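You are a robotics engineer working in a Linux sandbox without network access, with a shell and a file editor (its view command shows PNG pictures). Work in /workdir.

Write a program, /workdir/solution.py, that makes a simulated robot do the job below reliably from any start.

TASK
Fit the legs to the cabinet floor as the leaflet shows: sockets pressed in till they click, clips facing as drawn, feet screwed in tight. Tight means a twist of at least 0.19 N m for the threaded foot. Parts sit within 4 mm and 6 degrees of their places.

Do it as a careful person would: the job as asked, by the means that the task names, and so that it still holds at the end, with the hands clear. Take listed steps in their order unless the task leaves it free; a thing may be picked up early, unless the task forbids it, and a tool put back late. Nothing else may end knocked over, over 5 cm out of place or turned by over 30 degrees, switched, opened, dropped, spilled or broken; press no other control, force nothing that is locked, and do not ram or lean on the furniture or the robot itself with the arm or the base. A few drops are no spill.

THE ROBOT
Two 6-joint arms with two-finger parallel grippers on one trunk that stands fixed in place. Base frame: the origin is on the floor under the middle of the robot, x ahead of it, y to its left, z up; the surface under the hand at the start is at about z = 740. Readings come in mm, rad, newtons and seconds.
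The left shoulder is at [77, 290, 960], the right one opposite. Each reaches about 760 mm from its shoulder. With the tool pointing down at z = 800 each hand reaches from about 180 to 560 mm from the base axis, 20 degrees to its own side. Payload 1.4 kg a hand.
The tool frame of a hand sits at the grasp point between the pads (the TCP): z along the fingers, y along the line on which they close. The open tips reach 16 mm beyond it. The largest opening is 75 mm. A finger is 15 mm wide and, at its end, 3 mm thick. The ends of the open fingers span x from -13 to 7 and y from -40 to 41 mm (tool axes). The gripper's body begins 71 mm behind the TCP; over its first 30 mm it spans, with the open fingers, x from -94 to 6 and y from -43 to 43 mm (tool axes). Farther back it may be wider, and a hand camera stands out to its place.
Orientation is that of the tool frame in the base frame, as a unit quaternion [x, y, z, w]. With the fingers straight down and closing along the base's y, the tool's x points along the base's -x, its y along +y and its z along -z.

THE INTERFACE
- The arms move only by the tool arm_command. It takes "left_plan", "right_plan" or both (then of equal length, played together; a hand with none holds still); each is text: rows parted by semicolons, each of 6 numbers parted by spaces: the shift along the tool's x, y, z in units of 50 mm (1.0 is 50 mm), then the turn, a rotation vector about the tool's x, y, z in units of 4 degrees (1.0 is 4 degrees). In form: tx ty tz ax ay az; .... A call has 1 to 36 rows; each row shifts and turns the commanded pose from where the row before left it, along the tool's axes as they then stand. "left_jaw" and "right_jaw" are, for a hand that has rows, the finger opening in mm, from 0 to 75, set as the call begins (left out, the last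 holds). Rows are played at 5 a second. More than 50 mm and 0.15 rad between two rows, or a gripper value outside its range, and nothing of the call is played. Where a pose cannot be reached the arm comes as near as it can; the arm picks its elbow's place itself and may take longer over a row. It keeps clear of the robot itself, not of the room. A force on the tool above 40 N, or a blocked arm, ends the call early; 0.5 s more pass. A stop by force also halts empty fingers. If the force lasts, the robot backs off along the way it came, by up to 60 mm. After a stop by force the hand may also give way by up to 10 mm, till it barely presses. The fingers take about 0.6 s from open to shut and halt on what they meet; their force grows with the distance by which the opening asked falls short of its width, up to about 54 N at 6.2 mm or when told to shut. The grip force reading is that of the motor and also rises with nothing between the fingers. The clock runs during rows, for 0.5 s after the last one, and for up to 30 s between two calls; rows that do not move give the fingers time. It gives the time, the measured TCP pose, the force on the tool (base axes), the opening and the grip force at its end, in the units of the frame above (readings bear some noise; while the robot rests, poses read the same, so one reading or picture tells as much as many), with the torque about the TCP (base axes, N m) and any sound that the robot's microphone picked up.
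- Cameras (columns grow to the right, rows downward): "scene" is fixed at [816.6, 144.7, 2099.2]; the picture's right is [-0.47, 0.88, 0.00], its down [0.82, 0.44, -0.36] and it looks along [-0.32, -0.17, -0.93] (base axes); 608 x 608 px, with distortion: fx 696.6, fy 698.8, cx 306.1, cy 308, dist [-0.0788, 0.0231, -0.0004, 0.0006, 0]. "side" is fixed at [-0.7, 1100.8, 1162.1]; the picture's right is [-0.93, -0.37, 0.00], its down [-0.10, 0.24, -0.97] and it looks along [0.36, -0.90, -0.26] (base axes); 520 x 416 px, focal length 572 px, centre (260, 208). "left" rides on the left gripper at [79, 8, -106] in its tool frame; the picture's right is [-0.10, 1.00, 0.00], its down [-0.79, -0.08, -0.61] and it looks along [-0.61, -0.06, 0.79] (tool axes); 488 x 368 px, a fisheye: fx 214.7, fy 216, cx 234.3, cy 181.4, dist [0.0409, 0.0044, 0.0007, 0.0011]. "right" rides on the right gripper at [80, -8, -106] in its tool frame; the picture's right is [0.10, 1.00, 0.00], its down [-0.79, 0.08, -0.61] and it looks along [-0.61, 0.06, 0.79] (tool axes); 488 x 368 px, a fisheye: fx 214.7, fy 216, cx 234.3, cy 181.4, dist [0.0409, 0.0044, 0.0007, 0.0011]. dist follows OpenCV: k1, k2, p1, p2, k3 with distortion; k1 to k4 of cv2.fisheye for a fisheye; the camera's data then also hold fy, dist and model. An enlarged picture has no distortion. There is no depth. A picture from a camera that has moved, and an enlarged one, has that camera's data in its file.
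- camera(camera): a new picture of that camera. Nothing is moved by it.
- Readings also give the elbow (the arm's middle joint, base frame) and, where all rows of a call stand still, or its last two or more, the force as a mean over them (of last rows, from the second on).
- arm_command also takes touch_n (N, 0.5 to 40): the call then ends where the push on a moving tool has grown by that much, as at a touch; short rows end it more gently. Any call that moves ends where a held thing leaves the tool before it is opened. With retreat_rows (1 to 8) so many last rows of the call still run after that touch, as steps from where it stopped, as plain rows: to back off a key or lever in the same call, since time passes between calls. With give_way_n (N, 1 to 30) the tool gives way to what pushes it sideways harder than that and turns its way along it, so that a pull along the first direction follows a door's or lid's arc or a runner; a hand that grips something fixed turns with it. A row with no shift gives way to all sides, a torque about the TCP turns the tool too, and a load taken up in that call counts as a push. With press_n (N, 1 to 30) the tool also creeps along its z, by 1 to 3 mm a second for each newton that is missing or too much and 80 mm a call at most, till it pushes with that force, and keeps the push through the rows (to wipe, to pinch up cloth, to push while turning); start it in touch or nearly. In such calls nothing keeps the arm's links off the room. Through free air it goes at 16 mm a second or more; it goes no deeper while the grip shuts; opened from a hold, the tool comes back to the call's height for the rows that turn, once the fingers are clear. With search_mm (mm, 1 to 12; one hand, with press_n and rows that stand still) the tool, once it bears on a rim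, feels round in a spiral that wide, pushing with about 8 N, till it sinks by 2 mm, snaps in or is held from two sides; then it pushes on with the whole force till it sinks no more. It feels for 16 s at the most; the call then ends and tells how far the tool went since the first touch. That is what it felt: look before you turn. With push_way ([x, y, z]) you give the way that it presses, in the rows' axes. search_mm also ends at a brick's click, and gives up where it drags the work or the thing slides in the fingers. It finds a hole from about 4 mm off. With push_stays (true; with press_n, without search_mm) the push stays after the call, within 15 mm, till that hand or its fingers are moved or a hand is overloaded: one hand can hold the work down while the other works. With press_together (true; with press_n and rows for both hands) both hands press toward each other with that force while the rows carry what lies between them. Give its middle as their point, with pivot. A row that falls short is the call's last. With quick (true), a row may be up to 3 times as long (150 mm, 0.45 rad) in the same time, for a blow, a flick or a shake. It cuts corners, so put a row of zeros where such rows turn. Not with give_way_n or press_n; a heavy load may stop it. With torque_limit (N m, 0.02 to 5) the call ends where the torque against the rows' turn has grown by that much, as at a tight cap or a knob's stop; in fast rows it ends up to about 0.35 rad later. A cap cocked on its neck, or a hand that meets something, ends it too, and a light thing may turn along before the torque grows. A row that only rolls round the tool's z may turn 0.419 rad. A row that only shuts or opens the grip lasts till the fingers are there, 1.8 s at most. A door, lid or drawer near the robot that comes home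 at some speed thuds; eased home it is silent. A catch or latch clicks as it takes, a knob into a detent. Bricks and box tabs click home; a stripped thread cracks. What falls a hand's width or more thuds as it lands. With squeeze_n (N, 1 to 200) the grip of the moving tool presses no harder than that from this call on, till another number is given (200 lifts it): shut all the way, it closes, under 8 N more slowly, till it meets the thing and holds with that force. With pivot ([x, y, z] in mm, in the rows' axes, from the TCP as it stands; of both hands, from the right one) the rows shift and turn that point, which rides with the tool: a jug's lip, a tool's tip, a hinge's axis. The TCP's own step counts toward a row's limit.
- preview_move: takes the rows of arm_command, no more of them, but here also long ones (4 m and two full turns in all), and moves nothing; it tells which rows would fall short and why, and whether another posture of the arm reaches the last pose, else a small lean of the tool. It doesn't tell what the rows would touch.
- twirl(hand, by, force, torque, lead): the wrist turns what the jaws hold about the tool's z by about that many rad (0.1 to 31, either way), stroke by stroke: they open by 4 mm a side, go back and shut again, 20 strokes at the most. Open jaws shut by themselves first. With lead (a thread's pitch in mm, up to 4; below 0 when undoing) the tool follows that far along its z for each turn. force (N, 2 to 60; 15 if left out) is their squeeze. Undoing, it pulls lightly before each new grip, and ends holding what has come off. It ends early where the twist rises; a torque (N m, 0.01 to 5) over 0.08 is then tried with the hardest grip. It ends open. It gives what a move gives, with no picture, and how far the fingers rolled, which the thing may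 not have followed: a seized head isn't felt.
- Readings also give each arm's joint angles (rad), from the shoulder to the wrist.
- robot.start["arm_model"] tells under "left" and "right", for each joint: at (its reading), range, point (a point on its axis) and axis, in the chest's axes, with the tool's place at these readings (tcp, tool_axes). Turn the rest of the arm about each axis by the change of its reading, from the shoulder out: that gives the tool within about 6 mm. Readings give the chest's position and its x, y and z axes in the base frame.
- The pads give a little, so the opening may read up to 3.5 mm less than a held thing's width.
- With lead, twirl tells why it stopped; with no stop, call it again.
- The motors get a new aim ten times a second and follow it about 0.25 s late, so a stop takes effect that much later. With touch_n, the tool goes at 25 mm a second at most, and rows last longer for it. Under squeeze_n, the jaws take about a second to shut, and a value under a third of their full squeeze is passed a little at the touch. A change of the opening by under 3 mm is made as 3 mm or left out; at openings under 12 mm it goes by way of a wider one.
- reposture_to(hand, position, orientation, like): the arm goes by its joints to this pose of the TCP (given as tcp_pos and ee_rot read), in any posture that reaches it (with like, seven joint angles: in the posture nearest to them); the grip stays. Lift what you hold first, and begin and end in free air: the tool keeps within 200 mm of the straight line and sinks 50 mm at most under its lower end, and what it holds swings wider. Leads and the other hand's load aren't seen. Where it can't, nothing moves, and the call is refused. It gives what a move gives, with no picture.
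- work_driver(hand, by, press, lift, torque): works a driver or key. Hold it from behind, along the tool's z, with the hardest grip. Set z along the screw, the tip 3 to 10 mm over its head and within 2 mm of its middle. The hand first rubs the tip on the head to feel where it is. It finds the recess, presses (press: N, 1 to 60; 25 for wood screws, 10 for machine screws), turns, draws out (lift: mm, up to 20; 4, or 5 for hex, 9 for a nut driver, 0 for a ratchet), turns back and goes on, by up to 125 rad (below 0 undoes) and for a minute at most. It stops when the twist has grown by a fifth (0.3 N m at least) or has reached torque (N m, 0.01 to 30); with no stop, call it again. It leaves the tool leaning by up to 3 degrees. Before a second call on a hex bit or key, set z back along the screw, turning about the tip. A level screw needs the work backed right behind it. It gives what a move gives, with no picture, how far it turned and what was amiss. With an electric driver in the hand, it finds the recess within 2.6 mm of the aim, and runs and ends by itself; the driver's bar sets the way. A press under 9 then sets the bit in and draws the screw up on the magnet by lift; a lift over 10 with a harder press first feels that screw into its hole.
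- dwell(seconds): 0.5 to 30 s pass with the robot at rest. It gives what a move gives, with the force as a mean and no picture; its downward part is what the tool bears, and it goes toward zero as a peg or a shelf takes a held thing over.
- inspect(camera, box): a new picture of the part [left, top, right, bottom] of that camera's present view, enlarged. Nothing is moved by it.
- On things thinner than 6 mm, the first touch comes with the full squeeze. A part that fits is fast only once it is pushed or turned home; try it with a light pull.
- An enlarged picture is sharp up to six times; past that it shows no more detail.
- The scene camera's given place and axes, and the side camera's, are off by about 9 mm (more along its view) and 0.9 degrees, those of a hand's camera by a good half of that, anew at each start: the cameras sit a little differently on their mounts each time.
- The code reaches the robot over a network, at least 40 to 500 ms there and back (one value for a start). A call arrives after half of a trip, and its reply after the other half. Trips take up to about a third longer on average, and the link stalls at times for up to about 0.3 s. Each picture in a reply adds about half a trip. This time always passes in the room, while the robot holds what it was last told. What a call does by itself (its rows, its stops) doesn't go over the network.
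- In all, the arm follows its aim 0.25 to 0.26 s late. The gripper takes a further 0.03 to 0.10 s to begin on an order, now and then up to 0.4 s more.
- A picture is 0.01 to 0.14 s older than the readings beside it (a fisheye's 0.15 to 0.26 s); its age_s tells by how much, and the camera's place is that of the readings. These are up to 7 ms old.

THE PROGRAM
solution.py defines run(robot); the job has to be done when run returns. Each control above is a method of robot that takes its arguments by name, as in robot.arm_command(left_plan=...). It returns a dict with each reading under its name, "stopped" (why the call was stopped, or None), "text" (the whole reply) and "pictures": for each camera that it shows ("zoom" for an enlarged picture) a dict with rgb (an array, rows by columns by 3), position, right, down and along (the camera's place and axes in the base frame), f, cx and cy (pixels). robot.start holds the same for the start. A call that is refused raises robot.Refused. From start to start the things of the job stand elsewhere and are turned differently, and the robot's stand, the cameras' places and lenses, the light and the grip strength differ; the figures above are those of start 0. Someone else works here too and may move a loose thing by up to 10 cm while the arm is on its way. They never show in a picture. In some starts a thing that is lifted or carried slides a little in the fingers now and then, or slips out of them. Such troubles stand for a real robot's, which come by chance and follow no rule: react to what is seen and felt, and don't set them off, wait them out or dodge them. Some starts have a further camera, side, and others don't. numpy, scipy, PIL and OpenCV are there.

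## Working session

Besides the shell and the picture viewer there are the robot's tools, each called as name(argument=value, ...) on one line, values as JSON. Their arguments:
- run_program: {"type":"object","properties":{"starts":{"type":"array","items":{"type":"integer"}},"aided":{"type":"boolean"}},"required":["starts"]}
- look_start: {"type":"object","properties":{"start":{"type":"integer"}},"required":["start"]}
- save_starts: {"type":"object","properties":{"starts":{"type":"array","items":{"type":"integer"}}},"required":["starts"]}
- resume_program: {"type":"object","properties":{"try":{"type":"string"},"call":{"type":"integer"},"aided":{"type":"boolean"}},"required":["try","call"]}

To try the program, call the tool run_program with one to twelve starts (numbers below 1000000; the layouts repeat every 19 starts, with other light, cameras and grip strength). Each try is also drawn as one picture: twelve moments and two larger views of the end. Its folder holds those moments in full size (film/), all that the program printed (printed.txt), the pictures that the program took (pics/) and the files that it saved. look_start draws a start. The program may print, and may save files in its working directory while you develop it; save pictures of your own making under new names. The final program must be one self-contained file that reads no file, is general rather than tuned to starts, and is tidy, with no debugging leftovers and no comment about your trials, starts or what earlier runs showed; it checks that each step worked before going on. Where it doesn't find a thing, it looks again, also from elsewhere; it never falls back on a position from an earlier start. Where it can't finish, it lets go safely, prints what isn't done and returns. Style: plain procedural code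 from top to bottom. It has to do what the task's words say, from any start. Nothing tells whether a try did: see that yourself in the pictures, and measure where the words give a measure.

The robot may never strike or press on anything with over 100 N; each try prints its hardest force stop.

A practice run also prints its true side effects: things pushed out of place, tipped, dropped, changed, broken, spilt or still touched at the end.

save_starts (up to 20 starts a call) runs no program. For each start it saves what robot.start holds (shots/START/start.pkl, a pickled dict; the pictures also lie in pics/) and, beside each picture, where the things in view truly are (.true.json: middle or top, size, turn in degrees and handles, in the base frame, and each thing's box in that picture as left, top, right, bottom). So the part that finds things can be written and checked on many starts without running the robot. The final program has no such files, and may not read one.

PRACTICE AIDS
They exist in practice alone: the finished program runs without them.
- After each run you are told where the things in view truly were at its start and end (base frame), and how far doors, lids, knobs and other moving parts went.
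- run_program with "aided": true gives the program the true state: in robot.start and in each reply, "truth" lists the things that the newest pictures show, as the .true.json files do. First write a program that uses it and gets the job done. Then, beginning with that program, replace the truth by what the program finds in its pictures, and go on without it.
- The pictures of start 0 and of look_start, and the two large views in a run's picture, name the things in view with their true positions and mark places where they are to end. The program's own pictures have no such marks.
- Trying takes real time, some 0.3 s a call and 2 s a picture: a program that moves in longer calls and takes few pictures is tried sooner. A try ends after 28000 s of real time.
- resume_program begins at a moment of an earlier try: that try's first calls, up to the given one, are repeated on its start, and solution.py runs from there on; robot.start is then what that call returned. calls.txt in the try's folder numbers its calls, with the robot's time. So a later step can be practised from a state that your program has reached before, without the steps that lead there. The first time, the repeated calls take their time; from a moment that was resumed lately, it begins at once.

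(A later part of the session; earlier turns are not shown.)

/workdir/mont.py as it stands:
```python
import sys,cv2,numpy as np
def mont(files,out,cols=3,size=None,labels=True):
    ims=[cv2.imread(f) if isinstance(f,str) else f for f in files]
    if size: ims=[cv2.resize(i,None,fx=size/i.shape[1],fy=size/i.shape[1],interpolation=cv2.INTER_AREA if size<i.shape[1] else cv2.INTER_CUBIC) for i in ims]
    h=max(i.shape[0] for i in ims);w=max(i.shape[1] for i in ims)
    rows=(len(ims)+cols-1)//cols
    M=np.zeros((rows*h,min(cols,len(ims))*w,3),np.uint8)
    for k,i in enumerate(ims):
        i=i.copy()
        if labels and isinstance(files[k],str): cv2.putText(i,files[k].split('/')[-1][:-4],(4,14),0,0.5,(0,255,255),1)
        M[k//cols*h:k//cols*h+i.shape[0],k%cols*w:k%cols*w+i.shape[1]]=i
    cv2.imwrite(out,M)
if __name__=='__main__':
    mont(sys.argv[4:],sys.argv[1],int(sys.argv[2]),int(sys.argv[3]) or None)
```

```bash
cd /workdir && cat src/f_arm.py src/g_move.py src/h_look.py
```

```text
ROW = np.r_[[50.0] * 3, [np.radians(4)] * 3]
STIFFNESS = np.array([80.0, 80.0, 80.0, 10.0, 10.0, 10.0])
# What may part the true hand from its readings: the stand's place, each joint's zero, sag and play, the camera's seat.
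DOUBTS = np.r_[25, 25, 4, 0.002, 0.002, 0.015, [0.04] * 6, 0, 0.002, 0.002, 0.006, 0.006, 0, [0.003] * 6, 1, 1, 1.5, [0.007] * 3]

def make_arm(robot, hand, stand):
    chain = read_chain(robot.start, hand)
    mount = np.linalg.inv(chain["tool"]) @ view_of(robot.start["pictures"][hand])["T"]
    lag = np.array([0.005, 0.023, 0.017, 0.013, 0.010, 0.011])
    return {"robot": robot, "hand": hand, "side": 1 if hand == "left" else -1, "chain": chain, "stand": stand,
            "given mount": mount, "mount": mount, "errors": np.zeros(len(DOUBTS)), "sights": [], "rest": np.eye(4),
            "q": chain["at"].copy(), "aim": None, "way": np.zeros(6), "lag": np.array([lag, lag]),
            "jaw": 75.0, "width": 75.0, "held": None, "grip": np.eye(4)}

def order(arm, control, **settings):
    """Calls one of the robot's controls and keeps this arm's readings."""
    reply = getattr(arm["robot"], control)(**settings)
    hand, chain = arm["hand"], arm["chain"]
    q = np.array(reply[hand + "_joint angles"])[chain["used"]]
    T, J = forward(chain, q)
    miss = np.r_[reply[hand + "_tcp_pos"] - T[:3, 3], turn_of(Rot.from_quat(reply[hand + "_ee_rot"]).as_matrix() @ T[:3, :3].T)]
    weight = np.r_[[20.0] * 3, [1500.0] * 3]
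    arm["q"] = q + np.linalg.lstsq(np.vstack([J * weight[:, None], 2000 * np.eye(6)]), np.r_[miss * weight, np.zeros(6)], rcond=None)[0]
    arm["width"] = reply[hand + "_gripper_width"]
    arm["reply"] = reply  #DEV
    return reply

def weight_torques(chain, q):
    """About each joint, the torque of the arm's own weight, roughly, in N m."""
    T, axes, points = skeleton(chain, q)
    lumps = np.concatenate([points[..., 2:, :], moved(T, [[-35, 0, -90]])], -2)
    borne = np.array([1.2, 0.7, 0.3, 0.3, 0.7]) * (np.arange(2, 7) > np.arange(6)[:, None])
    lever = borne @ lumps - borne.sum(1)[:, None] * points
    return 9.8e-3 * np.sum(np.cross(UP, lever) * axes, -1)

def bend(arm, q, way):
    e = arm["errors"]
    return e[6:12] + e[12:18] * weight_torques(arm["chain"], q) + e[18:24] * way

def true_pose(arm, q=None, way=None):
    """Where the tool truly is in the floor's frame, by default at the last readings."""
    q, way = (arm["q"], arm["way"]) if q is None else (q, 0 if way is None else way)
    e = arm["errors"]
    T = skeleton(arm["chain"], q + bend(arm, q, way))[0]
    return arm["stand"] @ nudge(e[:6]) @ T @ nudge(e[24:]) @ arm["rest"]

def joints_for(arm, T, way=0):
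    """The joint readings at which the tool truly has the pose T."""
    e = arm["errors"]
    bent = inverse(arm["chain"], np.linalg.inv(arm["stand"] @ nudge(e[:6])) @ T @ np.linalg.inv(nudge(e[24:]) @ arm["rest"]))
    return bent - bend(arm, bent - e[6:12], way)

def learn_errors(arm):
    """Fits the arm's errors to all the poses that its camera has given."""
    q, way, seen, weight = (np.array(v) for v in zip(*arm["sights"]))
    torques = weight_torques(arm["chain"], q)
    arm["rest"] = np.eye(4)
    for _ in range(3):
        e = arm["errors"]
        T, J = forward(arm["chain"], q + bend(arm, q, way))
        shifts = np.broadcast_to(np.eye(3), (len(q), 3, 3))
        stand = np.block([[shifts, np.cross(T[:, None, :3, 3], shifts)], [0 * shifts, shifts]])
        stand[:, :3, 3:] = np.swapaxes(np.cross(shifts, T[:, None, :3, 3]), 1, 2)
        A = np.concatenate([stand, J, J * torques[:, None], J * way[:, None]], 2)
        back = np.swapaxes(T[:, :3, :3], 1, 2)
        A = np.concatenate([np.concatenate([back @ A[:, :3], back @ A[:, 3:]], 1), np.broadcast_to(np.eye(6), J.shape)], 2)
        A = weight @ A * DOUBTS
        miss = (weight @ gap(true_pose(arm, q, way), seen)[..., None])[..., 0]
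        z = e / np.maximum(DOUBTS, 1e-9)
        d = np.zeros(len(z))
        trust = np.ones(len(q))
        for _ in range(3):
            W = A * trust[:, None, None]
            d = np.linalg.solve(np.einsum("nij,nik->jk", W, A) + np.eye(len(z)), np.einsum("nij,ni->j", W, miss) - z)
            trust = 1 / (1 + np.sum((miss - A @ d) ** 2, 1) / 12)
        arm["errors"] = e + d * DOUBTS
    miss = gap(true_pose(arm, q[-1], way[-1]), seen[-1])
    W = weight[-1].T @ weight[-1] * trust[-1] ** 0.5
    arm["rest"] = nudge(np.linalg.solve(W + np.diag(1 / np.r_[[0.9] * 3, [0.003] * 3] ** 2), W @ miss))

def as_plan(rows):
    return "; ".join(" ".join("%.6f" % v for v in row / ROW) for row in rows)

def anchor(arm):
    """Makes the commanded pose known again after a call that has left it somewhere else."""
    if arm["aim"] is None:
        chain = arm["chain"]
        q = np.clip(arm["q"], chain["range"][:, 0] + 0.01, chain["range"][:, 1] - 0.01)
        T = skeleton(chain, q)[0]
        like = np.zeros(7)
        like[chain["used"]] = q
        order(arm, "reposture_to", hand=arm["hand"], position=T[:3, 3].tolist(),
              orientation=Rot.from_matrix(T[:3, :3]).as_quat().tolist(), like=like.tolist())
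        arm["aim"] = q

def spaced(arm, Q, step):
    """Joint angles on straight ways through Q, with the tool going about `step` mm at most between two."""
    out = []
    for a, b in zip(Q, Q[1:]):
        T = skeleton(arm["chain"], np.linspace(a, b, 9))[0]
        d = gap(T[:-1], T[1:])
        length = 8 * max(np.linalg.norm(d[:, :3], axis=1).max(), 310 * np.linalg.norm(d[:, 3:], axis=1).max())
        out.extend(np.linspace(a, b, int(length / step) + 2)[1:])
    return np.array(out)

def play(arm, Q, step=36, wait=0, jaw=None, push=(0, 0, 0), twist=(0, 0, 0), **settings):
    """Moves through the joint angles Q, leading each joint by its friction and by its share of a push and a twist."""
    anchor(arm)
    chain, hand = arm["chain"], arm["hand"]
    path = spaced(arm, [arm["q"], *Q], step)
    aims, way = [], arm["way"]
    for a, b in zip([arm["q"], *path], path):
        way = np.where(np.abs(b - a) > 0.0008, np.sign(b - a), way)
        aims.append(b + way * np.where(way > 0, *arm["lag"]))
    load = np.r_[np.asarray(push) @ arm["stand"][:3, :3] / 1000, np.asarray(twist) @ arm["stand"][:3, :3]]
    aims = np.array(aims) + load @ forward(chain, path)[1] / STIFFNESS
    aims = np.clip(aims, chain["range"][:, 0] + 0.004, chain["range"][:, 1] - 0.004)
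    aims = np.vstack([arm["aim"], spaced(arm, [arm["aim"], *aims], 44), np.repeat(aims[-1:], wait, 0)])
    poses = skeleton(chain, aims)[0]
    rows = gap(poses[:-1], poses[1:])
    if jaw is not None:
        arm["jaw"] = settings[hand + "_jaw"] = float(jaw)
    for first in range(0, len(rows), 36):
        reply = order(arm, "arm_command", **{hand + "_plan": as_plan(rows[first:first + 36])}, **settings)
        if reply["stopped"] or "out of reach" in reply["text"]:
            arm["aim"] = None
            print("STOP", reply["stopped"], notes(reply))  #DEV
            return reply
    arm["aim"], arm["way"] = aims[-1], way
    return reply

def stay(arm, rows=1, jaw=None, **settings):
    """Holds the commanded pose, while the fingers or a push do their work."""
    if jaw is not None:
        arm["jaw"] = settings[arm["hand"] + "_jaw"] = float(jaw)
    return order(arm, "arm_command", **{arm["hand"] + "_plan": as_plan(np.zeros((rows, 6)))}, **settings)

def line(arm, A, B, way=0):
    """Joint angles that take the tool straight from pose A to pose B."""
    d = gap(A, B)
    t = np.linspace(0, 1, int(max(np.linalg.norm(d[:3]) / 15, np.linalg.norm(d[3:]) / 0.08)) + 2)[1:, None]
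    return joints_for(arm, A @ nudge(t * d), way)

def settle(arm, T, then=-UP, point=(0, 0, 0), within=1.0, tries=4):
    """Brings the tool to T with every joint coming the way that it goes on in; gives how far `point` is off sideways."""
    q = joints_for(arm, T)
    onward = joints_for(arm, frame(p=10 * then) @ T) - q
    way = np.where(np.abs(onward) > 0.001, np.sign(onward), np.where(q < arm["q"], -1, 1))
    q = joints_for(arm, T, way)
    back = q - way * np.maximum(np.abs(onward), 0.012)
    for _ in range(tries):
        play(arm, [back, back, *np.linspace(back, q, 4)[1:]], wait=4)
        side = (way < 0).astype(int)
        lag = arm["lag"][side, np.arange(6)] + 0.6 * np.clip((q - arm["q"]) * way, -0.008, 0.008)
        arm["lag"][side, np.arange(6)] = np.clip(lag, 0, 0.045)
        off = moved(true_pose(arm), point) - moved(T, point)
        off = np.linalg.norm(off - then * (off @ then))
        print("  settle %.1f" % off, ((q - arm["q"]) * way * 1e3).round())  #DEV
        if off < within:
            break
    return off

def take(arm, box=None):
    """A picture of the hand's camera, or an enlarged part of it, placed in the floor's frame by the arm's errors."""
    robot, hand = arm["robot"], arm["hand"]
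    if box is None:
        view = view_of(robot.camera(camera=hand)["pictures"][hand])
    else:
        view = view_of(robot.inspect(camera=hand, box=[int(v) for v in box])["pictures"]["zoom"])
    arm["q"] = inverse(arm["chain"], view["T"] @ np.linalg.inv(arm["given mount"]))
    view["T"] = true_pose(arm) @ arm["mount"]
    keep(view)  #DEV
    return view

def hand_mask(arm, view, grow):
    tool = view["T"] @ np.linalg.inv(arm["mount"])
    mask = paint(view, jaw_pieces(arm["width"]) + PALM, tool, grow)
    return mask | paint(view, SHAPES[arm["held"]["kind"]], tool @ arm["grip"], 2 * grow) if arm["held"] else mask

def look(arm, parts):
    """Takes a picture, finds the hand's true pose from it and learns the arm's errors. Gives the picture."""
    view = take(arm)
    hand = hand_mask(arm, view, 4)
    first = len(arm["sights"]) < 1
    things = [moved(p["T"], np.vstack(SHAPES[p["kind"]])) for p in parts if not p.get("held")]
    view["hidden"] = hand | paint(view, things, grow=3) | paint(view, [SHELF], arm["stand"] @ nudge(arm["errors"][:6]), 8)
    holes = [h for h in HOLES if not any(p.get("hole") == h for p in parts)]
    about = np.linalg.inv(arm["mount"])
    if len(arm["sights"]) < 3:
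        matched, seen, H = locate(view, holes, np.r_[[25 if first else 10] * 3, [0.07] * 3], 0.2 if first else 0.08, about)
    else:
        matched, seen, H = locate(view, holes, np.r_[[4] * 3, [0.015] * 3], 0, about)
    before = true_pose(arm)  #DEV
    if matched > max(40, 0.45 * seen):
        spread = np.linalg.inv(H + np.diag(np.r_[[1e-4] * 3, [10] * 3])) + np.diag(np.r_[[0.6] * 3, [0.002] * 3] ** 2)
        arm["sights"].append((arm["q"], arm["way"], view["T"] @ about, np.linalg.cholesky(np.linalg.inv(spread)).T))
        learn_errors(arm)
    print("  look %d/%d" % (matched, seen), show(gap(before, view["T"] @ about)), show(gap(before, true_pose(arm))))  #DEV
    view["T"], view["hidden"] = true_pose(arm) @ arm["mount"], hand
    return view

def seat_camera(arm):
    """Finds where the camera truly sits on the hand, from the fingertips against the white floor."""
    view = take(arm, (154, 101, 314, 261))
    view["T"] = arm["given mount"]
    def tips(eye):
        P, way, layer = outline(finger_pieces(arm["width"]), eye, DARK, 0.4)
        return P[P[:, 2] > -8], way[P[:, 2] > -8], layer[P[:, 2] > -8]
    fits = [fit_edges([view], tips, nudge, np.r_[5, 5, 5, [0.002] * 3], (25, 16, 10, 6, 3, 2), [x, y, 0, 0, 0, 0])
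            for x in (-5, 0, 5) for y in (-5, 0, 5)]
    x, matched, seen, _ = max(fits, key=lambda fit: fit[1])
    print("  seat", show(x), matched, seen)  #DEV
    if matched < 0.6 * seen or not seen:
        return False
    mount = np.linalg.inv(nudge(x)) @ arm["given mount"]
    arm["sights"] = [(q, way, T @ arm["mount"] @ np.linalg.inv(mount), weight) for q, way, T, weight in arm["sights"]]
    arm["mount"] = mount
    if arm["sights"]:
        learn_errors(arm)
    return True
```

```bash
cd /workdir && cat src/i_find.py src/j_plan.py
```

```text
CELL = 4.0

def tints(view):
    """For each pixel, from -1 to 1: whether it is of a black part, and whether of a clip. 0 is hidden by the other kind."""
    if "tints" not in view:
        v = np.log(cv2.GaussianBlur(view["rgb"].astype(np.float32), (0, 0), 0.8) + 10)
        x, y = np.meshgrid(np.arange(-125.0, 126, 10), np.arange(-430.0, 431, 10))
        uv = project(view, np.dstack([x, y, ground(x, y)]))
        wood = (sample(v, uv) - (ground(x, y) == FLOOR_Z)[..., None] * [0.2, 0.35, 0.52])[in_sight(view, uv)]
        wood = wood if len(wood) > 20 else np.log([[190.0, 165.0, 130.0]])
        r, g, b = np.moveaxis(v - np.median(wood - wood[:, :1], 0) - np.percentile(wood[:, 0], 60), -1, 0)
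        black = np.clip(np.minimum.reduce([(b - 1.2 * r - 0.22) / 0.08, -r / 0.15, (0.2 - g + (r + b) / 2) / 0.06]), -1, 1)
        orange = np.clip((r - 0.7 * g - 0.3 * b - np.interp(r, [-0.6, 0], [0.3, 0.13])) / 0.06, -1, 1)
        view["tints"] = np.dstack([np.maximum(black, np.minimum(orange, 0)), np.maximum(orange, np.minimum(black, 0))]).astype(np.float32)
    return view["tints"]

def facing(views, point):
    """The views that show this point well."""
    return [v for v in views if in_sight(v, project(v, point), 8) and (point - v["T"][:3, 3]) @ v["T"][:3, 2] > 20
            and np.linalg.norm(point - v["T"][:3, 3]) < 2.1 * v["f"][0]]

def part_edges(kind, step=1.5):
    """A part's outline as a function of the eye, worked out anew only when the eye has moved round it."""
    known = []
    def edges_of(eye):
        for way, edges in known:
            if way @ unit(eye - MIDDLE[kind]) > 0.9993:
                return edges
        known.append((unit(eye - MIDDLE[kind]), outline(SHAPES[kind], eye, ORANGE if kind == "clip" else DARK, step)))
        return known[-1][1]
    return edges_of

def stands_out(views, kind, T):
    """From 0 to 1: how far the pictures have the part's colour where it would lie, and not all round it."""
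    inside, around = [np.zeros(1)], [np.zeros(1)]
    for view in views:
        mask, hidden, tint = paint(view, SHAPES[kind], T), view.get("hidden", 0), tints(view)[..., int(kind == "clip")]
        inside.append(tint[cv2.erode(mask, np.ones((3, 3))) > hidden])
        around.append(tint[cv2.dilate(mask, np.ones((11, 11))) - cv2.dilate(mask, np.ones((5, 5))) > hidden] <= 0)
    return np.clip(np.concatenate(inside).mean() + 0.3, 0, 1) * min(1.5 * np.concatenate(around).mean(), 1)

def fit_part(views, kind, T, doubt, reaches):
    """Fits a part's pose, nudged about its middle in the floor's axes. Gives the pose and how well it is seen, from 0 to 1."""
    at = frame(p=moved(T, MIDDLE[kind]))
    place = lambda x: at @ nudge(x) @ np.linalg.inv(at) @ T
    x, matched, seen, _ = fit_edges(views, part_edges(kind), place, np.maximum(doubt, 1e-4), reaches)
    return place(x), matched / (seen + 40) * stands_out(views, kind, place(x))

def fit_resting(views, kind, T):
    """Fits a part that may slide and turn on its top. A clip is tried at other headings too while it fits badly."""
    fits = []
    for by in (0, 20, -20, 40, -40, 60, -60) if kind == "clip" and abs(T[2, 2]) > 0.9 else (0,):
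        fits.append(fit_part(views, kind, T @ frame(turn(np.radians(by) * UP)), [5, 5, 0, 0, 0, 0.3], (8, 6, 4, 3, 3)))
        if fits[-1][1] > 0.7:
            break
    return max(fits, key=lambda fit: fit[1])

def vote_on_room(views, xs, ys):
    """How far the pictures agree that each cell over the bench holds a black part, or a clip."""
    x, y, z = np.meshgrid(xs, ys, CELL * (np.arange(28) + 0.5), indexing="ij")
    P = np.stack([x, y, z + ground(x, y)], -1).astype(np.float32)
    votes, count = np.zeros(x.shape + (2,), np.float32), np.zeros(x.shape, np.float32)
    for view in views:
        near = np.linalg.norm(P[:, :, 0] - view["T"][:3, 3], axis=-1) < 2.1 * view["f"][0]
        near &= in_sight(dict(view, hidden=np.zeros(view["rgb"].shape[:2])), project(view, P[:, :, 7]), -40)
        if near.any():
            uv = project(view, P[near])
            ok = in_sight(view, uv)
            grown = cv2.dilate(tints(view), np.ones((3, 3)))
            votes[near] += ok[..., None] * np.vstack([sample(grown, piece) for piece in np.array_split(uv, 4) if len(piece)])
            count[near] += ok
    return votes / np.maximum(count + 0.5, 2.5)[..., None]

def match_rests(room, kind, rest):
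    """For a part resting in this way over each cell: how well it fills the room that was voted for, at its best heading."""
    cells = np.stack(np.meshgrid(np.arange(-15, 16), np.arange(-15, 16), np.arange(28), indexing="ij"), -1)
    room = np.pad(np.moveaxis(room, 2, 0), ((0, 0), (18, 18), (18, 18)), constant_values=-0.3)
    _, nx, ny = np.array(room.shape) - 36
    headings = np.arange(0, 2 * np.pi, np.pi / 12) if kind == "clip" or rest[1] % 180 else np.zeros(1)
    T = resting(kind, rest, z=0)
    P = (cells + [0, 0, 0.5]) * CELL
    depth = outside_by(kind, moved(np.linalg.inv(T), P))
    body = depth < 0
    beside = (depth > 5) & (depth < 9) & body.any((0, 1)) & ~(depth < 4).any(2, keepdims=True)
    some = lambda points, n: points[np.random.default_rng(0).permutation(len(points))[:n]]
    body, beside = some(P[body & (depth > -7)], 60), some(P[beside], 40)
    merits = []
    for heading in headings:
        mean = lambda points: sum(room[k, i:i + nx, j:j + ny] for i, j, k in np.round(
            points @ turn(heading * UP).T / CELL + [18, 18, -0.5]).astype(int)) / len(points)
        merits.append(mean(body) - 0.35 * (mean(beside) + 1))
    return np.max(merits, 0), headings[np.argmax(merits, 0)]

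def overlap(a, b):
    inner = moved(np.linalg.inv(b["T"]) @ a["T"], np.vstack([0.75 * V + 0.25 * V.mean(0) for V in SHAPES[a["kind"]]]))
    return np.linalg.norm(middle(a) - middle(b)) < 20 or np.mean(outside_by(b["kind"], inner) < -1) > 0.1

def hiding(views, parts):
    """Copies of the views in which these parts' pixels don't count."""
    for view in views:
        layers(view), tints(view)
    pieces = [moved(p["T"], V) for p in parts for V in SHAPES[p["kind"]]]
    return [dict(view, hidden=view.get("hidden", 0) | paint(view, pieces, grow=2)) for view in views]

def find_parts(views, known, x_range=(-200, 310), y_range=(-470, 470)):
    """Finds the loose parts that the views show, beside the known ones."""
    xs, ys = np.arange(*x_range, CELL), np.arange(*y_range, CELL)
    room = vote_on_room(views, xs, ys)
    guesses = []
    for kind in SHAPES:
        for rest in RESTS[kind]:
            merit, heading = match_rests(room[..., int(kind == "clip")], kind, rest)
            merit = merit.astype(np.float32)
            for i, j in np.argwhere((merit >= cv2.dilate(merit, np.ones((7, 7)))) & (merit > 0.05)):
                guesses.append({"kind": kind, "rest": rest, "merit": merit[i, j], "at": np.array([xs[i], ys[j]]),
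                                "T": resting(kind, rest, heading[i, j], xs[i], ys[j])})
    found, views = [], hiding(views, known)
    guesses = sorted((g for g in guesses if not any(overlap(g, p) for p in known)), key=lambda g: -g["merit"])
    for _ in range(60):
        if not guesses:
            break
        first = guesses[0]
        rivals = list({(g["kind"], g["rest"]): g for g in guesses[::-1] if np.linalg.norm((g["at"] - first["at"])) < 25
                       and (g["kind"] == "clip") == (first["kind"] == "clip")}.values())
        guesses = [g for g in guesses if not any(g is r for r in rivals)]
        shown = facing(views, middle(first))
        for g in rivals:
            g["T"], g["share"] = fit_resting(shown, g["kind"], g["T"])
        best = max(rivals, key=lambda g: g["share"])
        T, share = fit_part(shown, best["kind"], best["T"], [5, 5, 6, 0.3, 0.3, 0.3], (12, 9, 6, 4, 3, 3))
        if share > best["share"] + 0.12 and (np.linalg.norm(T[2, :3] - best["T"][2, :3]) > 0.14 or abs(T[2, 3] - best["T"][2, 3]) > 11):
            best.update(T=T, share=share, rest=None)
        best["rivals"] = [(g["kind"], g["rest"], round(float(g["merit"]), 2), round(float(g["share"]), 2)) for g in sorted(rivals, key=lambda g: -g["share"])[:2]]  #DEV
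        if best["share"] > 0.3:
            found.append(best)
            guesses = [g for g in guesses if not overlap(g, best)]
            views = hiding(views, [best])
    return found

def skin(pieces, step):
    """Points about `step` apart on convex pieces."""
    mix = np.array([(i, j, 12 - i - j) for i in range(13) for j in range(13 - i)]) / 12
    P = np.vstack(pieces + [(mix @ V[ConvexHull(V).simplices]).reshape(-1, 3) for V in pieces])
    return P[np.unique(np.floor(P / step), axis=0, return_index=True)[1]]

BULK = dict(SHAPES, clip=[drum(20.2, 0, 14)] + SHAPES["clip"][-2:])
BULK_FACES = {kind: [faces(V) for V in pieces] for kind, pieces in BULK.items()}
PART_SKIN = {kind: skin(pieces, 12) for kind, pieces in BULK.items()}
JAW_SKIN = np.vstack([skin(jaw_pieces(0)[2:3], 7), skin(jaw_pieces(0)[3::2], 16)])
PALM_SKIN = skin(PALM + CAMERA, 22)
# The tops count as 8 mm lower than they are, as fingertips may come closer to them than to other things.
TOPS = [block(-260, 480, -900, 460, 600, TABLE_Z - 8), block(*BOARD, 700, BOARD_Z - 8),
        block(-FLOOR_X, FLOOR_X, -FLOOR_Y, FLOOR_Y, 700, FLOOR_Z - 8)]
ROOM = [(faces(V), V) for V in TOPS + FIXTURES]
TRUNK = [(faces(V), V) for V in [SHELF, drum(55, 850, 1700, 12)] + [drum(48, 850, 1000, 12) + [60, y, 0] for y in (-300, 300)]]
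FAR = 30.0

def hand_skin(opening):
    jaw = JAW_SKIN + [0, opening / 2, 0]
    return np.vstack([jaw, jaw * [1, -1, 1], PALM_SKIN])

def placed(solids, T):
    return [(F @ np.linalg.inv(T), moved(T, V)) for F, V in solids]

def solids_of(parts):
    return [s for p in parts for s in placed(zip(BULK_FACES[p["kind"]], BULK[p["kind"]]), p["T"])]

def obstacles(arm, parts, but=()):
    return ROOM + placed(TRUNK, arm["stand"] @ nudge(arm["errors"][:6])) + solids_of(
        p for p in parts if not p.get("held") and not any(p is b for b in but))

def clearance(P, solids, far=FAR):
    """How far each set of points stays from the solids, up to far."""
    gaps = np.full(len(P), far)
    low, high = P.min(1) - far, P.max(1) + far
    for F, V in solids:
        a, b = V.min(0), V.max(0)
        sets = np.flatnonzero(((low < b) & (high > a)).all(1))
        if len(sets):
            near = P[sets]
            i, j = np.nonzero(((near > a - far) & (near < b + far)).all(2))
            np.minimum.at(gaps, sets[i], (near[i, j] @ F[:, :3].T + F[:, 3]).max(1))
    return gaps

def room_for(arm, q, points, solids):
    """The clearance of the arm at these joint angles, with these points in its tool's frame."""
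    T = true_pose(arm, q)
    _, _, joints = skeleton(arm["chain"], q + bend(arm, q, 0))
    links = np.concatenate([joints[:, 3:5], np.array([[0.3, 0.7], [0.6, 0.4]]) @ joints[:, 2:4]], 1)
    links = moved(arm["stand"] @ nudge(arm["errors"][:6]), links)
    return np.minimum(clearance(moved(T, points).astype(np.float32), solids), clearance(links, solids, FAR + 45) - 45)

def pointing(p, heading=0.0, pitch=0.0):
    """A tool pose at p whose fingers lean by pitch from straight down toward the heading, both in degrees."""
    heading, pitch = np.broadcast_arrays(np.radians(heading), np.radians(pitch))
    return frame(turn(np.multiply.outer(heading, UP)) @ np.diag([-1.0, 1, -1]) @ turn(np.multiply.outer(pitch, [0, -1, 0])), p)

def list_grips(kind):
    """The tool's poses in a part's frame by which it can be held, each with its width and a cost."""
    holds = {"socket": [(35, 0, 41, 0), (12.7, 6, 56, 6), (4, 6, 34, 6)], "tube": [(77, 0, 32, 0), (55, 4, 32, 1), (28, 4, 32, 6)],
             "foot": [(39, 0, 55.4, 0), (38, 8, 55.4, 1), (12, 4, 22, 3)], "clip": [(9, 10, 40.4, 0)]}[kind]
    spins = [s + half for s in (-28, -14, 0, 14, 28) for half in (0, 180)] if kind == "clip" else [0]
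    grips = [(pointing([0, 0, height], spin, pitch) @ frame(p=[0, 0, -back]), width, cost + np.sin(np.radians(spin)) ** 2 * 4)
             for height, back, width, cost in holds for spin in spins for pitch in np.r_[-170:-40:10, -40:41:5, 50:181:10]]
    if kind == "clip":
        grips += [(frame(turn([np.pi / 2, 0, 0])) @ pointing([24, 7, 0], 0, pitch) @ frame(p=[0, 0, -6]), 14, 6)
                  for pitch in range(0, 360, 15)]
    own = solids_of([{"kind": kind, "T": np.eye(4)}])
    return [g for g in grips if clearance(moved(g[0], hand_skin(g[1] + 3))[None], own)[0] > 0.4]

GRIPS = {kind: list_grips(kind) for kind in SHAPES}

def opening_for(width):
    return min(width + 17, 75.0)

def above_ground(T, points):
    P = moved(T, points)
    return (P[..., 2] - ground(P[..., 0], P[..., 1])).min(-1)

def options(arm, kind, T, solids, rise, grips=None):
    """For each grip, the cost and the pose of the best way to have the hand at a part in pose T, and up to `rise` above."""
    grips = grips or GRIPS[kind]
    spins = frame(turn(np.multiply.outer(np.radians([0] if kind == "clip" else np.arange(0, 360, 12)), UP)))
    tools = T @ spins @ np.array([g[0] for g in grips])[:, None]
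    cost = np.full(tools.shape[:2], np.inf)
    index = np.nonzero(tools[..., 2, 2] < -0.17)
    poses = tools[index]
    if len(poses):
        q = joints_for(arm, raised(poses[:, None], np.array([0, 0.4 * rise, rise])))
        spare = leeway(arm["chain"], q).min(1)
        widths = np.array([g[1] for g in grips])[index[0]]
        own = solids_of([{"kind": kind, "T": T}])
        room = np.zeros(len(poses))
        for width in set(widths):
            points = hand_skin(opening_for(width))
            k = np.flatnonzero((spare > 0.07) & (widths == width))
            k = k[above_ground(poses[k], np.vstack([points, hand_skin(width)[:2 * len(JAW_SKIN)]])) > 1.5]
            for step in range(3):
                here = np.minimum(room_for(arm, q[k, step], points, solids), 12 + 3 * step) if len(k) else 0
                if len(k) and step:
                    here *= clearance(moved(raised(poses[k], 14.0 * step), points), own) > 1.5
                room[k] = np.minimum(room[k], here) if step else here
                k = k[room[k] > 2.5]
        tilt = np.degrees(np.arccos(-poses[:, 2, 2].clip(-1, 1)))
        cost[index] = np.where(room > 2.5, 300 / (room ** 2 + 1) + (tilt / 22) ** 2 + 30 * poses[:, 2, 1] ** 2
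                               + 0.25 / np.maximum(spare, 0.05) + 0.15 * q[:, 0, 5] ** 2, np.inf)
    best = cost.argmin(1)
    rows = np.arange(len(grips))
    return cost[rows, best] + [g[2] / 2 for g in grips], tools[rows, best]

def stations(kind, parts, rests):
    """Poses on the middle of the floor in which a part can be set down to be taken anew."""
    poses = [resting(kind, rest, heading, x, y) for x in (-75, -10) for y in (-70, 0, 70) for rest in rests
             for heading in (np.arange(0, 6.2, np.pi / 6) if kind == "clip" or rest[1] % 180 else [0.0])]
    room = clearance(moved(np.array(poses), PART_SKIN[kind]), solids_of(parts))
    return [T for T, r in zip(poses, room) if r > 20]

def first_move(arms, parts, candidates, ends):
    """The cheapest of: an arm, a part, the hand's pose at it and a grip, with that grip's cost in ends added."""
    moves = [(np.inf,)]
    for arm, end in zip(arms, ends):
        usable = np.flatnonzero(np.isfinite(end))
        for part in candidates if len(usable) else ():
            grips = [GRIPS[part["kind"]][i] for i in usable]
            cost, tools = options(arm, part["kind"], part["T"], obstacles(arm, parts, [part]), 55, grips)
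            cost += end[usable] + 8 * part.get("failures", 0)
            i = cost.argmin()
            moves.append((cost[i], arm, part, tools[i], usable[i]))
    return min(moves, key=lambda move: move[0])

def plan_move(arms, parts, candidates, goal, rise, leg):
    """The next move that brings one of the candidates toward the goal: (arm, part, hand's pose, grip, station or None)."""
    kind = candidates[0]["kind"]
    finish = [options(arm, kind, goal, obstacles(arm, parts, leg), rise)[0] + 4 * (arm["side"] * goal[1, 3] < 0) for arm in arms]
    for cost in finish:
        cost[[g[2] > 5 for g in GRIPS[kind]]] = np.inf
    move = first_move(arms, parts, candidates, finish)
    best = move + (None,)
    for rests in ([(0, 0)], RESTS[kind][:3 if kind == "socket" else 2] if kind != "tube" else [(0, 0), (0, 180)]):
        poses = stations(kind, parts, rests) if best[0] > 22 else []
        if poses:
            table = np.array([[options(arm, kind, T, obstacles(arm, parts), 45)[0] for T in poses] for arm in arms])
            ends = np.array(finish)
            for _ in range(3):
                onward = table + (table + ends[:, None]).min((0, 2))[:, None] + 8
                ends = np.minimum(ends, onward.min(1))
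            move = first_move(arms, parts, candidates, onward.min(1))
            if move[0] < best[0]:
                best = move + (poses[onward[[arm is move[1] for arm in arms].index(True), :, move[4]].argmin()],)
    print("  plan %.1f" % best[0])  #DEV
    return best[1:] if np.isfinite(best[0]) else None

def carried(arm, opening=None):
    """Points on the hand and on what it holds."""
    points = hand_skin(max(arm["width"], opening or 0))
    return np.vstack([points, moved(arm["grip"], PART_SKIN[arm["held"]["kind"]])]) if arm["held"] else points

def find_path(arm, goal, points, solids):
    """Joint angles that lead to those of the goal with room to spare, or None."""
    chain, start = arm["chain"], arm["q"]
    ends = np.array([start, goal])
    at_ends = room_for(arm, ends, points, solids)
    def ways_up(q):
        T = true_pose(arm, q)
        inward = unit((moved(arm["stand"], chain["point"][0]) - T[:3, 3]) * [1, 1, 0])
        Q = joints_for(arm, np.array([frame(turn(tip * np.cross(UP, inward)) @ T[:3, :3], T[:3, 3] + up * UP + back * inward)
                                      for up in (25, 50, 80, 110, 150, 200) for tip in (0, 0.3, 0.6, -0.3) for back in (0, 50, -50)]))
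        Q = Q[leeway(chain, Q) > 0.04]
        return [q, *Q[room_for(arm, Q, points, solids) > 12]] if len(Q) else [q]
    def length(a, b):
        return np.linalg.norm((a - b) * [4, 4, 3, 2, 2, 0.7])
    def free(a, b, margin):
        Q = np.vstack([a, spaced(arm, [a, b], 12)])
        away = np.linalg.norm(true_pose(arm, Q)[:, None, :3, 3] - true_pose(arm, ends)[:, :3, 3], axis=-1)
        return np.all(room_for(arm, Q, points, solids) > np.minimum(margin, (at_ends - 2 + 0.07 * away).min(1)))
    ups, downs = ways_up(start), ways_up(goal)
    pairs = sorted((length(start, a) + length(a, b) + length(b, goal), i, j) for i, a in enumerate(ups) for j, b in enumerate(downs))
    for margin in (22, 9):
        up_free, down_free, tried = {}, {}, 0
        for _, i, j in pairs:
            if i not in up_free:
                up_free[i] = free(start, ups[i], margin)
            if up_free[i] and j not in down_free:
                down_free[j] = free(downs[j], goal, margin)
            if up_free[i] and down_free[j] and tried < 400:
                tried += 1
                if free(ups[i], downs[j], margin):
                    return [ups[i]] * 2 * (i > 0) + [downs[j]] * 2 * (j > 0) + [goal]
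    return None
```

```bash
cd /workdir && cat dev.py t6.py xcommon.py build.py x9.py
```

```text
import glob,pickle,json,time
for f in sorted(glob.glob('/workdir/src/[a-w]_*.py')): exec(compile(open(f).read(),f,'exec'))
from tr import truth
from mont import mont
from scipy.optimize import least_squares
np.set_printoptions(suppress=True,precision=2,linewidth=200)
OFF={0:(100,0),1:(0,0),2:(50,-50),3:(0,0),4:(50,150),5:(50,-50),6:(100,0),7:(150,50),8:(0,0),9:(100,50),10:(50,0),11:(100,150),12:(150,50),13:(150,0),14:(0,0),15:(0,50),16:(150,150),17:(50,50),18:(0,100)}
def centre(i): return np.array([335+OFF[i%19][0],-105+OFF[i%19][1],0.])
ALL=[(x,y) for x in(-85,85) for y in(-160,160)]
def draw_fit(v,k=1):
    im=cv2.resize(v['rgb'][...,::-1],None,fx=k,fy=k,interpolation=cv2.INTER_CUBIC).copy()
    ok,uv,n,off,hgt,good=v['fit']
    for p,g in zip(uv,good): cv2.circle(im,tuple(np.round((p+0.5)*k-0.5).astype(int)),1,(0,255,0) if g else (0,0,255),-1)
    return im
def draw_fit(v,k=1,gamma=1):
    im=cv2.resize((255*(v['rgb'][...,::-1]/255.)**gamma).astype(np.uint8),None,fx=k,fy=k,interpolation=cv2.INTER_CUBIC).copy()
    if 'hidden' in v:
        im[cv2.resize(v['hidden'],im.shape[1::-1],interpolation=0)>0,0]=110
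    if 'fit' in v:
        uv,n,off,hgt=v['fit']
        for p,g in zip(uv,(hgt>0)&(abs(off)<1.2)):
            x,y=np.round((p+0.5)*k-0.5).astype(int);im[y:y+2,x:x+2]=(0,255,0) if g else (0,0,255)
    return im
def tool_of(r,h): return frame(Rot.from_quat(r[h+'_ee_rot']).as_matrix(),r[h+'_tcp_pos'])
SETS=[96,97,98,99,100,102,103,104,107,108,112,113]
HEIGHT={'socket':41,'tube':105,'foot':44,'clip':14}
def true_part(t,c):
    kind=next(k for k in SHAPES if k in t['name']);p=np.array(t['centre'])-c
    a=np.radians(t['yaw']-90)
    if kind=='clip': p=p-11*np.array([np.cos(a),np.sin(a),0])
    return {'kind':kind,'T':frame(turn(a*UP),[p[0],p[1],t['foot_top_z'][0]]),'tilt':t['tilt'],'centre':np.array(t['centre'])-c}
def survey_data(i):
    V,tr,S,arms=pickle.load(open(glob.glob(f'/workdir/runs/*_start{i}/survey.pkl')[-1],'rb'))
    given=V['scene']['T'];m=locate(V['scene'],HOLES,np.r_[[10]*3,[0.016]*3],0.03)
    for n in('zl','zr','zm'): V[n]['T']=V['scene']['T']@np.linalg.inv(given)@V[n]['T']
    return V,[true_part(t,centre(i)) for t in truth(i%19)],S,arms,m
from dev import *
import sys
class R: pass
JOB=[('socket',h,759,0,25) for h in HOLES]+[('tube',h,774,0,40) for h in HOLES]+[('clip',HOLES[0],800,90,92),('clip',HOLES[2],800,90,92),('clip',HOLES[2],814,180,80),('clip',HOLES[3],800,180,92)]+[('foot',h,861,0,32) for h in HOLES]
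print({k:len(g) for k,g in GRIPS.items()},len(hand_skin(50)))
for i in [int(a) for a in sys.argv[1:]]:
    rb=R();rb.start=pickle.load(open(f'shots/{i}/start.pkl','rb'));S=frame(p=-centre(i))
    arms=[make_arm(rb,h,S) for h in('left','right')]
    parts=[true_part(t,centre(i)) for t in truth(i)]
    if any(p['tilt']>2 for p in parts):
        n=next(k for k in SETS+[0] if k%19==i or k==0)
        if n:
            import os
            if not os.path.exists(f'/tmp/f{n}.pkl'):
                V=survey_data(n)[0];pickle.dump(find_parts([v for k,v in V.items() if k!='scene'],[]),open(f'/tmp/f{n}.pkl','wb'))
            F=pickle.load(open(f'/tmp/f{n}.pkl','rb'))
        for p in parts:
            if p['tilt']>2: p['T']=min(F,key=lambda f:np.linalg.norm(middle(f)-p['centre']))['T'] if n else resting('foot',(0,180),0,*p['centre'][:2])
            if p['tilt']==90 and p['T'][0,2]<0: p['T']=p['T']@frame(turn([0,np.pi,0]),[0,0,105])
    out=[];t0=time.time();import io,contextlib
    for kind,hole,z,yaw,rise in JOB:
        goal=frame(turn(np.radians(yaw)*UP),[*hole,z]);leg=[p for p in parts if p.get('hole')==hole]
        for n in range(4):
            with contextlib.redirect_stdout(io.StringIO()) as f: m=plan_move(arms,parts,[p for p in parts if p['kind']==kind and 'hole' not in p],goal,rise,leg)
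            if m is None: out.append(kind[0]+'-NONE');break
            arm,part,tool,g,st=m
            out.append('%s%s%.0f/%s'%(kind[0],arm['hand'][0].upper(),np.degrees(np.arccos(min(1,-tool[2,2]))),f.getvalue().split()[1][:-2])+('>' if st is not None else ''))
            if st is None: part.update(T=goal,hole=hole);break
            part['T']=st
    print(i,'%.0fs'%(time.time()-t0),' '.join(out),flush=True)

import os
OFF={0:(100,0),1:(0,0),2:(50,-50),3:(0,0),4:(50,150),5:(50,-50),6:(100,0),7:(150,50),8:(0,0),9:(100,50),10:(50,0),11:(100,150),12:(150,50),13:(150,0),14:(0,0),15:(0,50),16:(150,150),17:(50,50),18:(0,100)}
def centre(i): return np.array([335+OFF[i%19][0],-105+OFF[i%19][1],0.])
def dn(p,yaw=0,pitch=0): return frame(turn([0,0,np.radians(yaw)])@np.diag([-1.,1,-1])@turn([0,-np.radians(pitch),0]),p)
class Spy:
    def __init__(s,r): s.r=r;s.start=r.start;s.n=0;s.truth=r.start.get('truth');s.Refused=r.Refused
    def __getattr__(s,k):
        def f(**a):
            s.n+=1;o=getattr(s.r,k)(**a)
            if o.get('truth'): s.truth=o['truth']
            return o
        return f
def near(rb,c,kind,p,fresh=True):
    if fresh: rb.camera(camera='scene')
    ts=[t for t in rb.truth if kind in t['name']]
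    t=min(ts,key=lambda t:np.linalg.norm(np.array(t['centre'])-c-p))
    return np.array(t['centre'])-c,t['tilt'],t['yaw'],t['foot_top_z']
def go(arm,T,**k):
    q=joints_for(arm,T)
    assert leeway(arm['chain'],q)>0,('reach',q,T[:3,3])
    return play(arm,[q],**k)
def straight(arm,T,**k): return play(arm,line(arm,true_pose(arm),T),**k)
def rep(arm,tag=''):
    r=arm['reply'];h=arm['hand'];T=true_pose(arm)
    print(tag,'#%d t%.1f'%(arm['robot'].n,r['clock']),T[:3,3].round(1),'F',r.get(h+'_mean force',r[h+'_wrist_force']),'Q',r[h+'_torque'],'w',r[h+'_gripper_width'],'g',r[h+'_grip_force'],(r['stopped'] or '')[28:90],notes(r))
def save(name,arms,**more):
    pickle.dump(({h:{k:v for k,v in a.items() if k not in('robot','reply')} for h,a in arms.items()},more),open(name+'.pkl','wb'))
def load(path,rb):
    arms,more=pickle.load(open(path,'rb'))
    for a in arms.values(): a['robot']=rb
    return arms,more
def dump():
    pickle.dump([{k:v for k,v in w.items() if k not in('layers',)} for w in KEPT],open('kept.pkl','wb'))
def begin(rb,hands=('left','right')):
    arms={h:make_arm(rb,h,np.eye(4)) for h in('left','right')}
    for a in arms.values(): go(a,dn([170,a['side']*520,980],50*a['side']),jaw=75)
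    S=find_floor(view_of(rb.camera(camera='scene')['pictures']['scene']))
    for h,a in arms.items():
        a['stand']=S
        if h not in hands: continue
        s=a['side']
        go(a,dn([-90,s*130,930],-s*20,20),wait=2);look(a,[])
        go(a,dn([-90,s*100,850],-s*20,5),wait=3);look(a,[]);seat_camera(a)
        go(a,dn([-40,s*160,930],s*30,15),wait=2);look(a,[])
        go(a,dn([-40,s*220,930],-s*50,15),wait=2);look(a,[])
        if h=='left' and len(hands)>1: go(a,S@dn([170,520,980],50))
    return arms
def way_for(arm,d):
    T=true_pose(arm);q=joints_for(arm,T);q2=joints_for(arm,frame(p=5*np.array(d,float))@T)
    return unit(gap(skeleton(arm['chain'],q)[0],skeleton(arm['chain'],q2)[0])[:3]).tolist()
import sys,glob
# build.py exp.py  -> dev solution with experiment ; build.py -> dev solution ; build.py final -> stripped
arg=sys.argv[1] if len(sys.argv)>1 else ''
fs=sorted(glob.glob('/workdir/src/[a-w]_*.py'))+([arg] if arg.endswith('.py') else sorted(glob.glob('/workdir/src/[x-z]_*.py')))
if arg.endswith('.py'): fs.insert(-1,'/workdir/xcommon.py')
s=''.join(open(f).read() for f in fs if not(arg=='final' and '_dev' in f))
if arg=='final': s=''.join(l for l in s.splitlines(True) if '#DEV' not in l)
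compile(s,'solution.py','exec')
open('/workdir/solution.py','w').write(s);print(len(s.splitlines()),'lines')
def run(robot):
    rb=Spy(robot);globals()['print']=lambda *a,**k:None
    arms={h:make_arm(rb,h,np.eye(4)) for h in('left','right')}
    park=lambda a:dn([100,a['side']*590,1000],80*a['side'])
    for a in arms.values(): go(a,park(a),jaw=75)
    scene=view_of(rb.camera(camera='scene')['pictures']['scene']);truth=rb.truth
    S=find_floor(scene);given=scene['T'];scene['T']=S@given
    views={'scene':scene}
    for name,(x0,x1,y0,y1) in {'zl':(-180,270,190,460),'zr':(-180,200,-460,-190),'zm':(-180,150,-230,230)}.items():
        uv=project(scene,block(x0,x1,y0,y1,740,860));lo,hi=np.clip(uv.min(0),0,608),np.clip(uv.max(0),0,608)
        v=view_of(rb.inspect(camera='scene',box=[int(k) for k in(*lo,*hi)])['pictures']['zoom']);v['T']=S@v['T'];views[name]=v
    try:
      for h,a in arms.items():
        a['stand']=S;s=a['side']
        def see(n,p,yaw,w=2):
            T=next(T for T in(dn(p,yaw,k) for k in range(0,60,4)) if leeway(a['chain'],joints_for(a,T))>0.1)
            go(a,T,wait=w);views[h[0]+n]=look(a,[]);views[h[0]+n].pop('layers',0)
        see('0',[-70,s*110,950],-s*20)
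        see('1',[-90,s*100,860],-s*20,3);seat_camera(a)
        see('2',[-20,s*250,945],s*50)
        see('3',[-70,s*340,960],0)
        see('4',[-20,s*400,945],-s*45)
        see('5',[50,s*350,935],s*10)
        go(a,S@park(a))
    finally:
        pickle.dump((views,truth,S,{h:{k:v for k,v in a.items() if k not in('robot','reply')} for h,a in arms.items()}),open('survey.pkl','wb'))
```

View /workdir/start0/pics/000_scene.png

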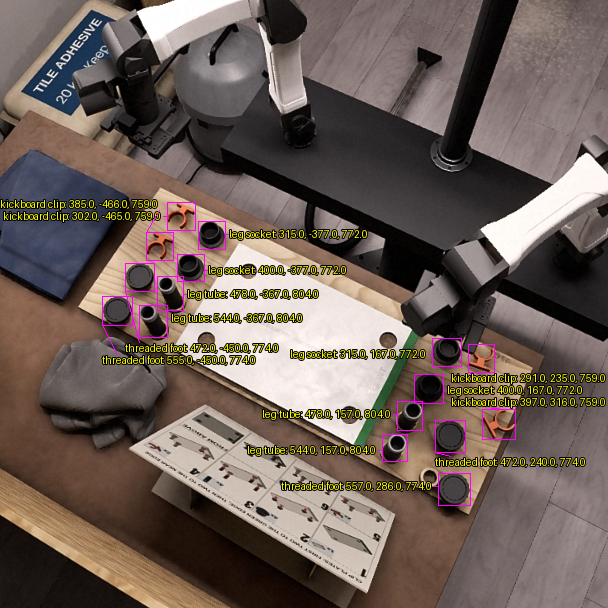

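```bash
cd /workdir && cat x8.py && ls runs | tail -20 && cat x7.py | head -70
```

```text
def run(robot):
    rb=Spy(robot);c=centre(6)
    arms,m=load('/workdir/runs/021_start6/hover-85.pkl',rb);a=arms['right'];parts=m['parts']
    try:
        hole=(-85,-160)
        H=frame(turn([0,0,np.pi]),[*hole,879])@np.linalg.inv(a['grip'])
        def both():print('   clip',near(rb,c,'clip',[-95,-160,810]),'tube',near(rb,c,'tube',[*hole,830],False)[:3])
        for d in(12,52,66,71,75,79,82):
            straight(a,raised(H,-d),step=6,wait=2);rep(a,'down %d'%d)
            if d>60: both()
        stay(a,3,jaw=50);rep(a,'open');both();a['held']=None
        straight(a,raised(H,-55),step=10,wait=2);both();take(a,(124,81,344,301))
        stay(a,3,jaw=35);rep(a,'35')
        for d in(62,66,69,72,75):
            straight(a,raised(H,-d),step=4,wait=2);rep(a,'press %d'%d);both()
        straight(a,raised(H,-55),step=10,wait=2);both();stay(a,3,jaw=50)
        straight(a,raised(H,25),step=20,wait=2);both();look(a,parts);take(a,(124,41,344,261))
    finally: dump()
017_start6
018_start6
019_start6
020_start6
021_start6
022_start6
023_start4
023_start7
024_start100
024_start102
024_start103
024_start104
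024_start107
024_start108
024_start112
024_start113
024_start96
024_start97
024_start98
024_start99
def run(robot):
    rb=Spy(robot);c=centre(6)
    arms,m=load('/workdir/runs/012_start6/done-85.pkl',rb);a=arms['right'];parts=m['parts']
    try:
      for src,hole,off,pitch in(((-50,-361),(85,-160),25,25),((-133,-360),(-85,-160),0,0)):
        p,_,yaw,_=near(rb,c,'clip',[*src,759]);print('clip',p,yaw)
        face=np.radians(yaw-90);C=frame(turn([0,0,face]),[*(p[:2]-11*np.array([np.cos(face),np.sin(face)])),752])
        G=C@dn([0,0,18],180+off,pitch)
        straight(a,raised(true_pose(a),925-true_pose(a)[2,3]))
        go(a,raised(G,140));go(a,raised(G,45),wait=3,jaw=56);look(a,parts);take(a,(134,61,334,261))
        settle(a,raised(G,22),within=1.5)
        straight(a,G,step=8,wait=3);rep(a,'down')
        stay(a,1,jaw=0,squeeze_n=25);stay(a,2);rep(a,'shut');T0=true_pose(a)
        a['held']={'kind':'clip'};a['grip']=np.linalg.inv(T0)@C
        straight(a,raised(G,30),step=10);straight(a,raised(G,150),step=30);rep(a,'up')
        H=frame(turn([0,0,np.pi]),[*hole,879])@np.linalg.inv(a['grip'])
        go(a,raised(H,22),wait=3);look(a,parts);take(a,(124,81,344,301))
        est=lambda:moved(true_pose(a)@a['grip'],[11*0.8,0,7])
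        def both():print('   est',est(),'clip',near(rb,c,'clip',est()),'tube',near(rb,c,'tube',[*hole,830],False)[:3])
        settle(a,raised(H,6),point=a['grip'][:3,3]);look(a,parts);take(a,(124,81,344,301));both();rep(a,'hover');save('hover%d'%hole[0],arms,parts=parts)
        for d in(5,12,30,52):
            straight(a,raised(H,-d),step=6,wait=2);rep(a,'down %d'%d);both()
        take(a,(124,81,344,301))
        stay(a,3,jaw=52);rep(a,'open');both();a['held']=None
        straight(a,raised(H,25),step=20,wait=2);both();look(a,parts);take(a,(124,41,344,261));save('done%d'%hole[0],arms,parts=parts)
    finally: dump()
```

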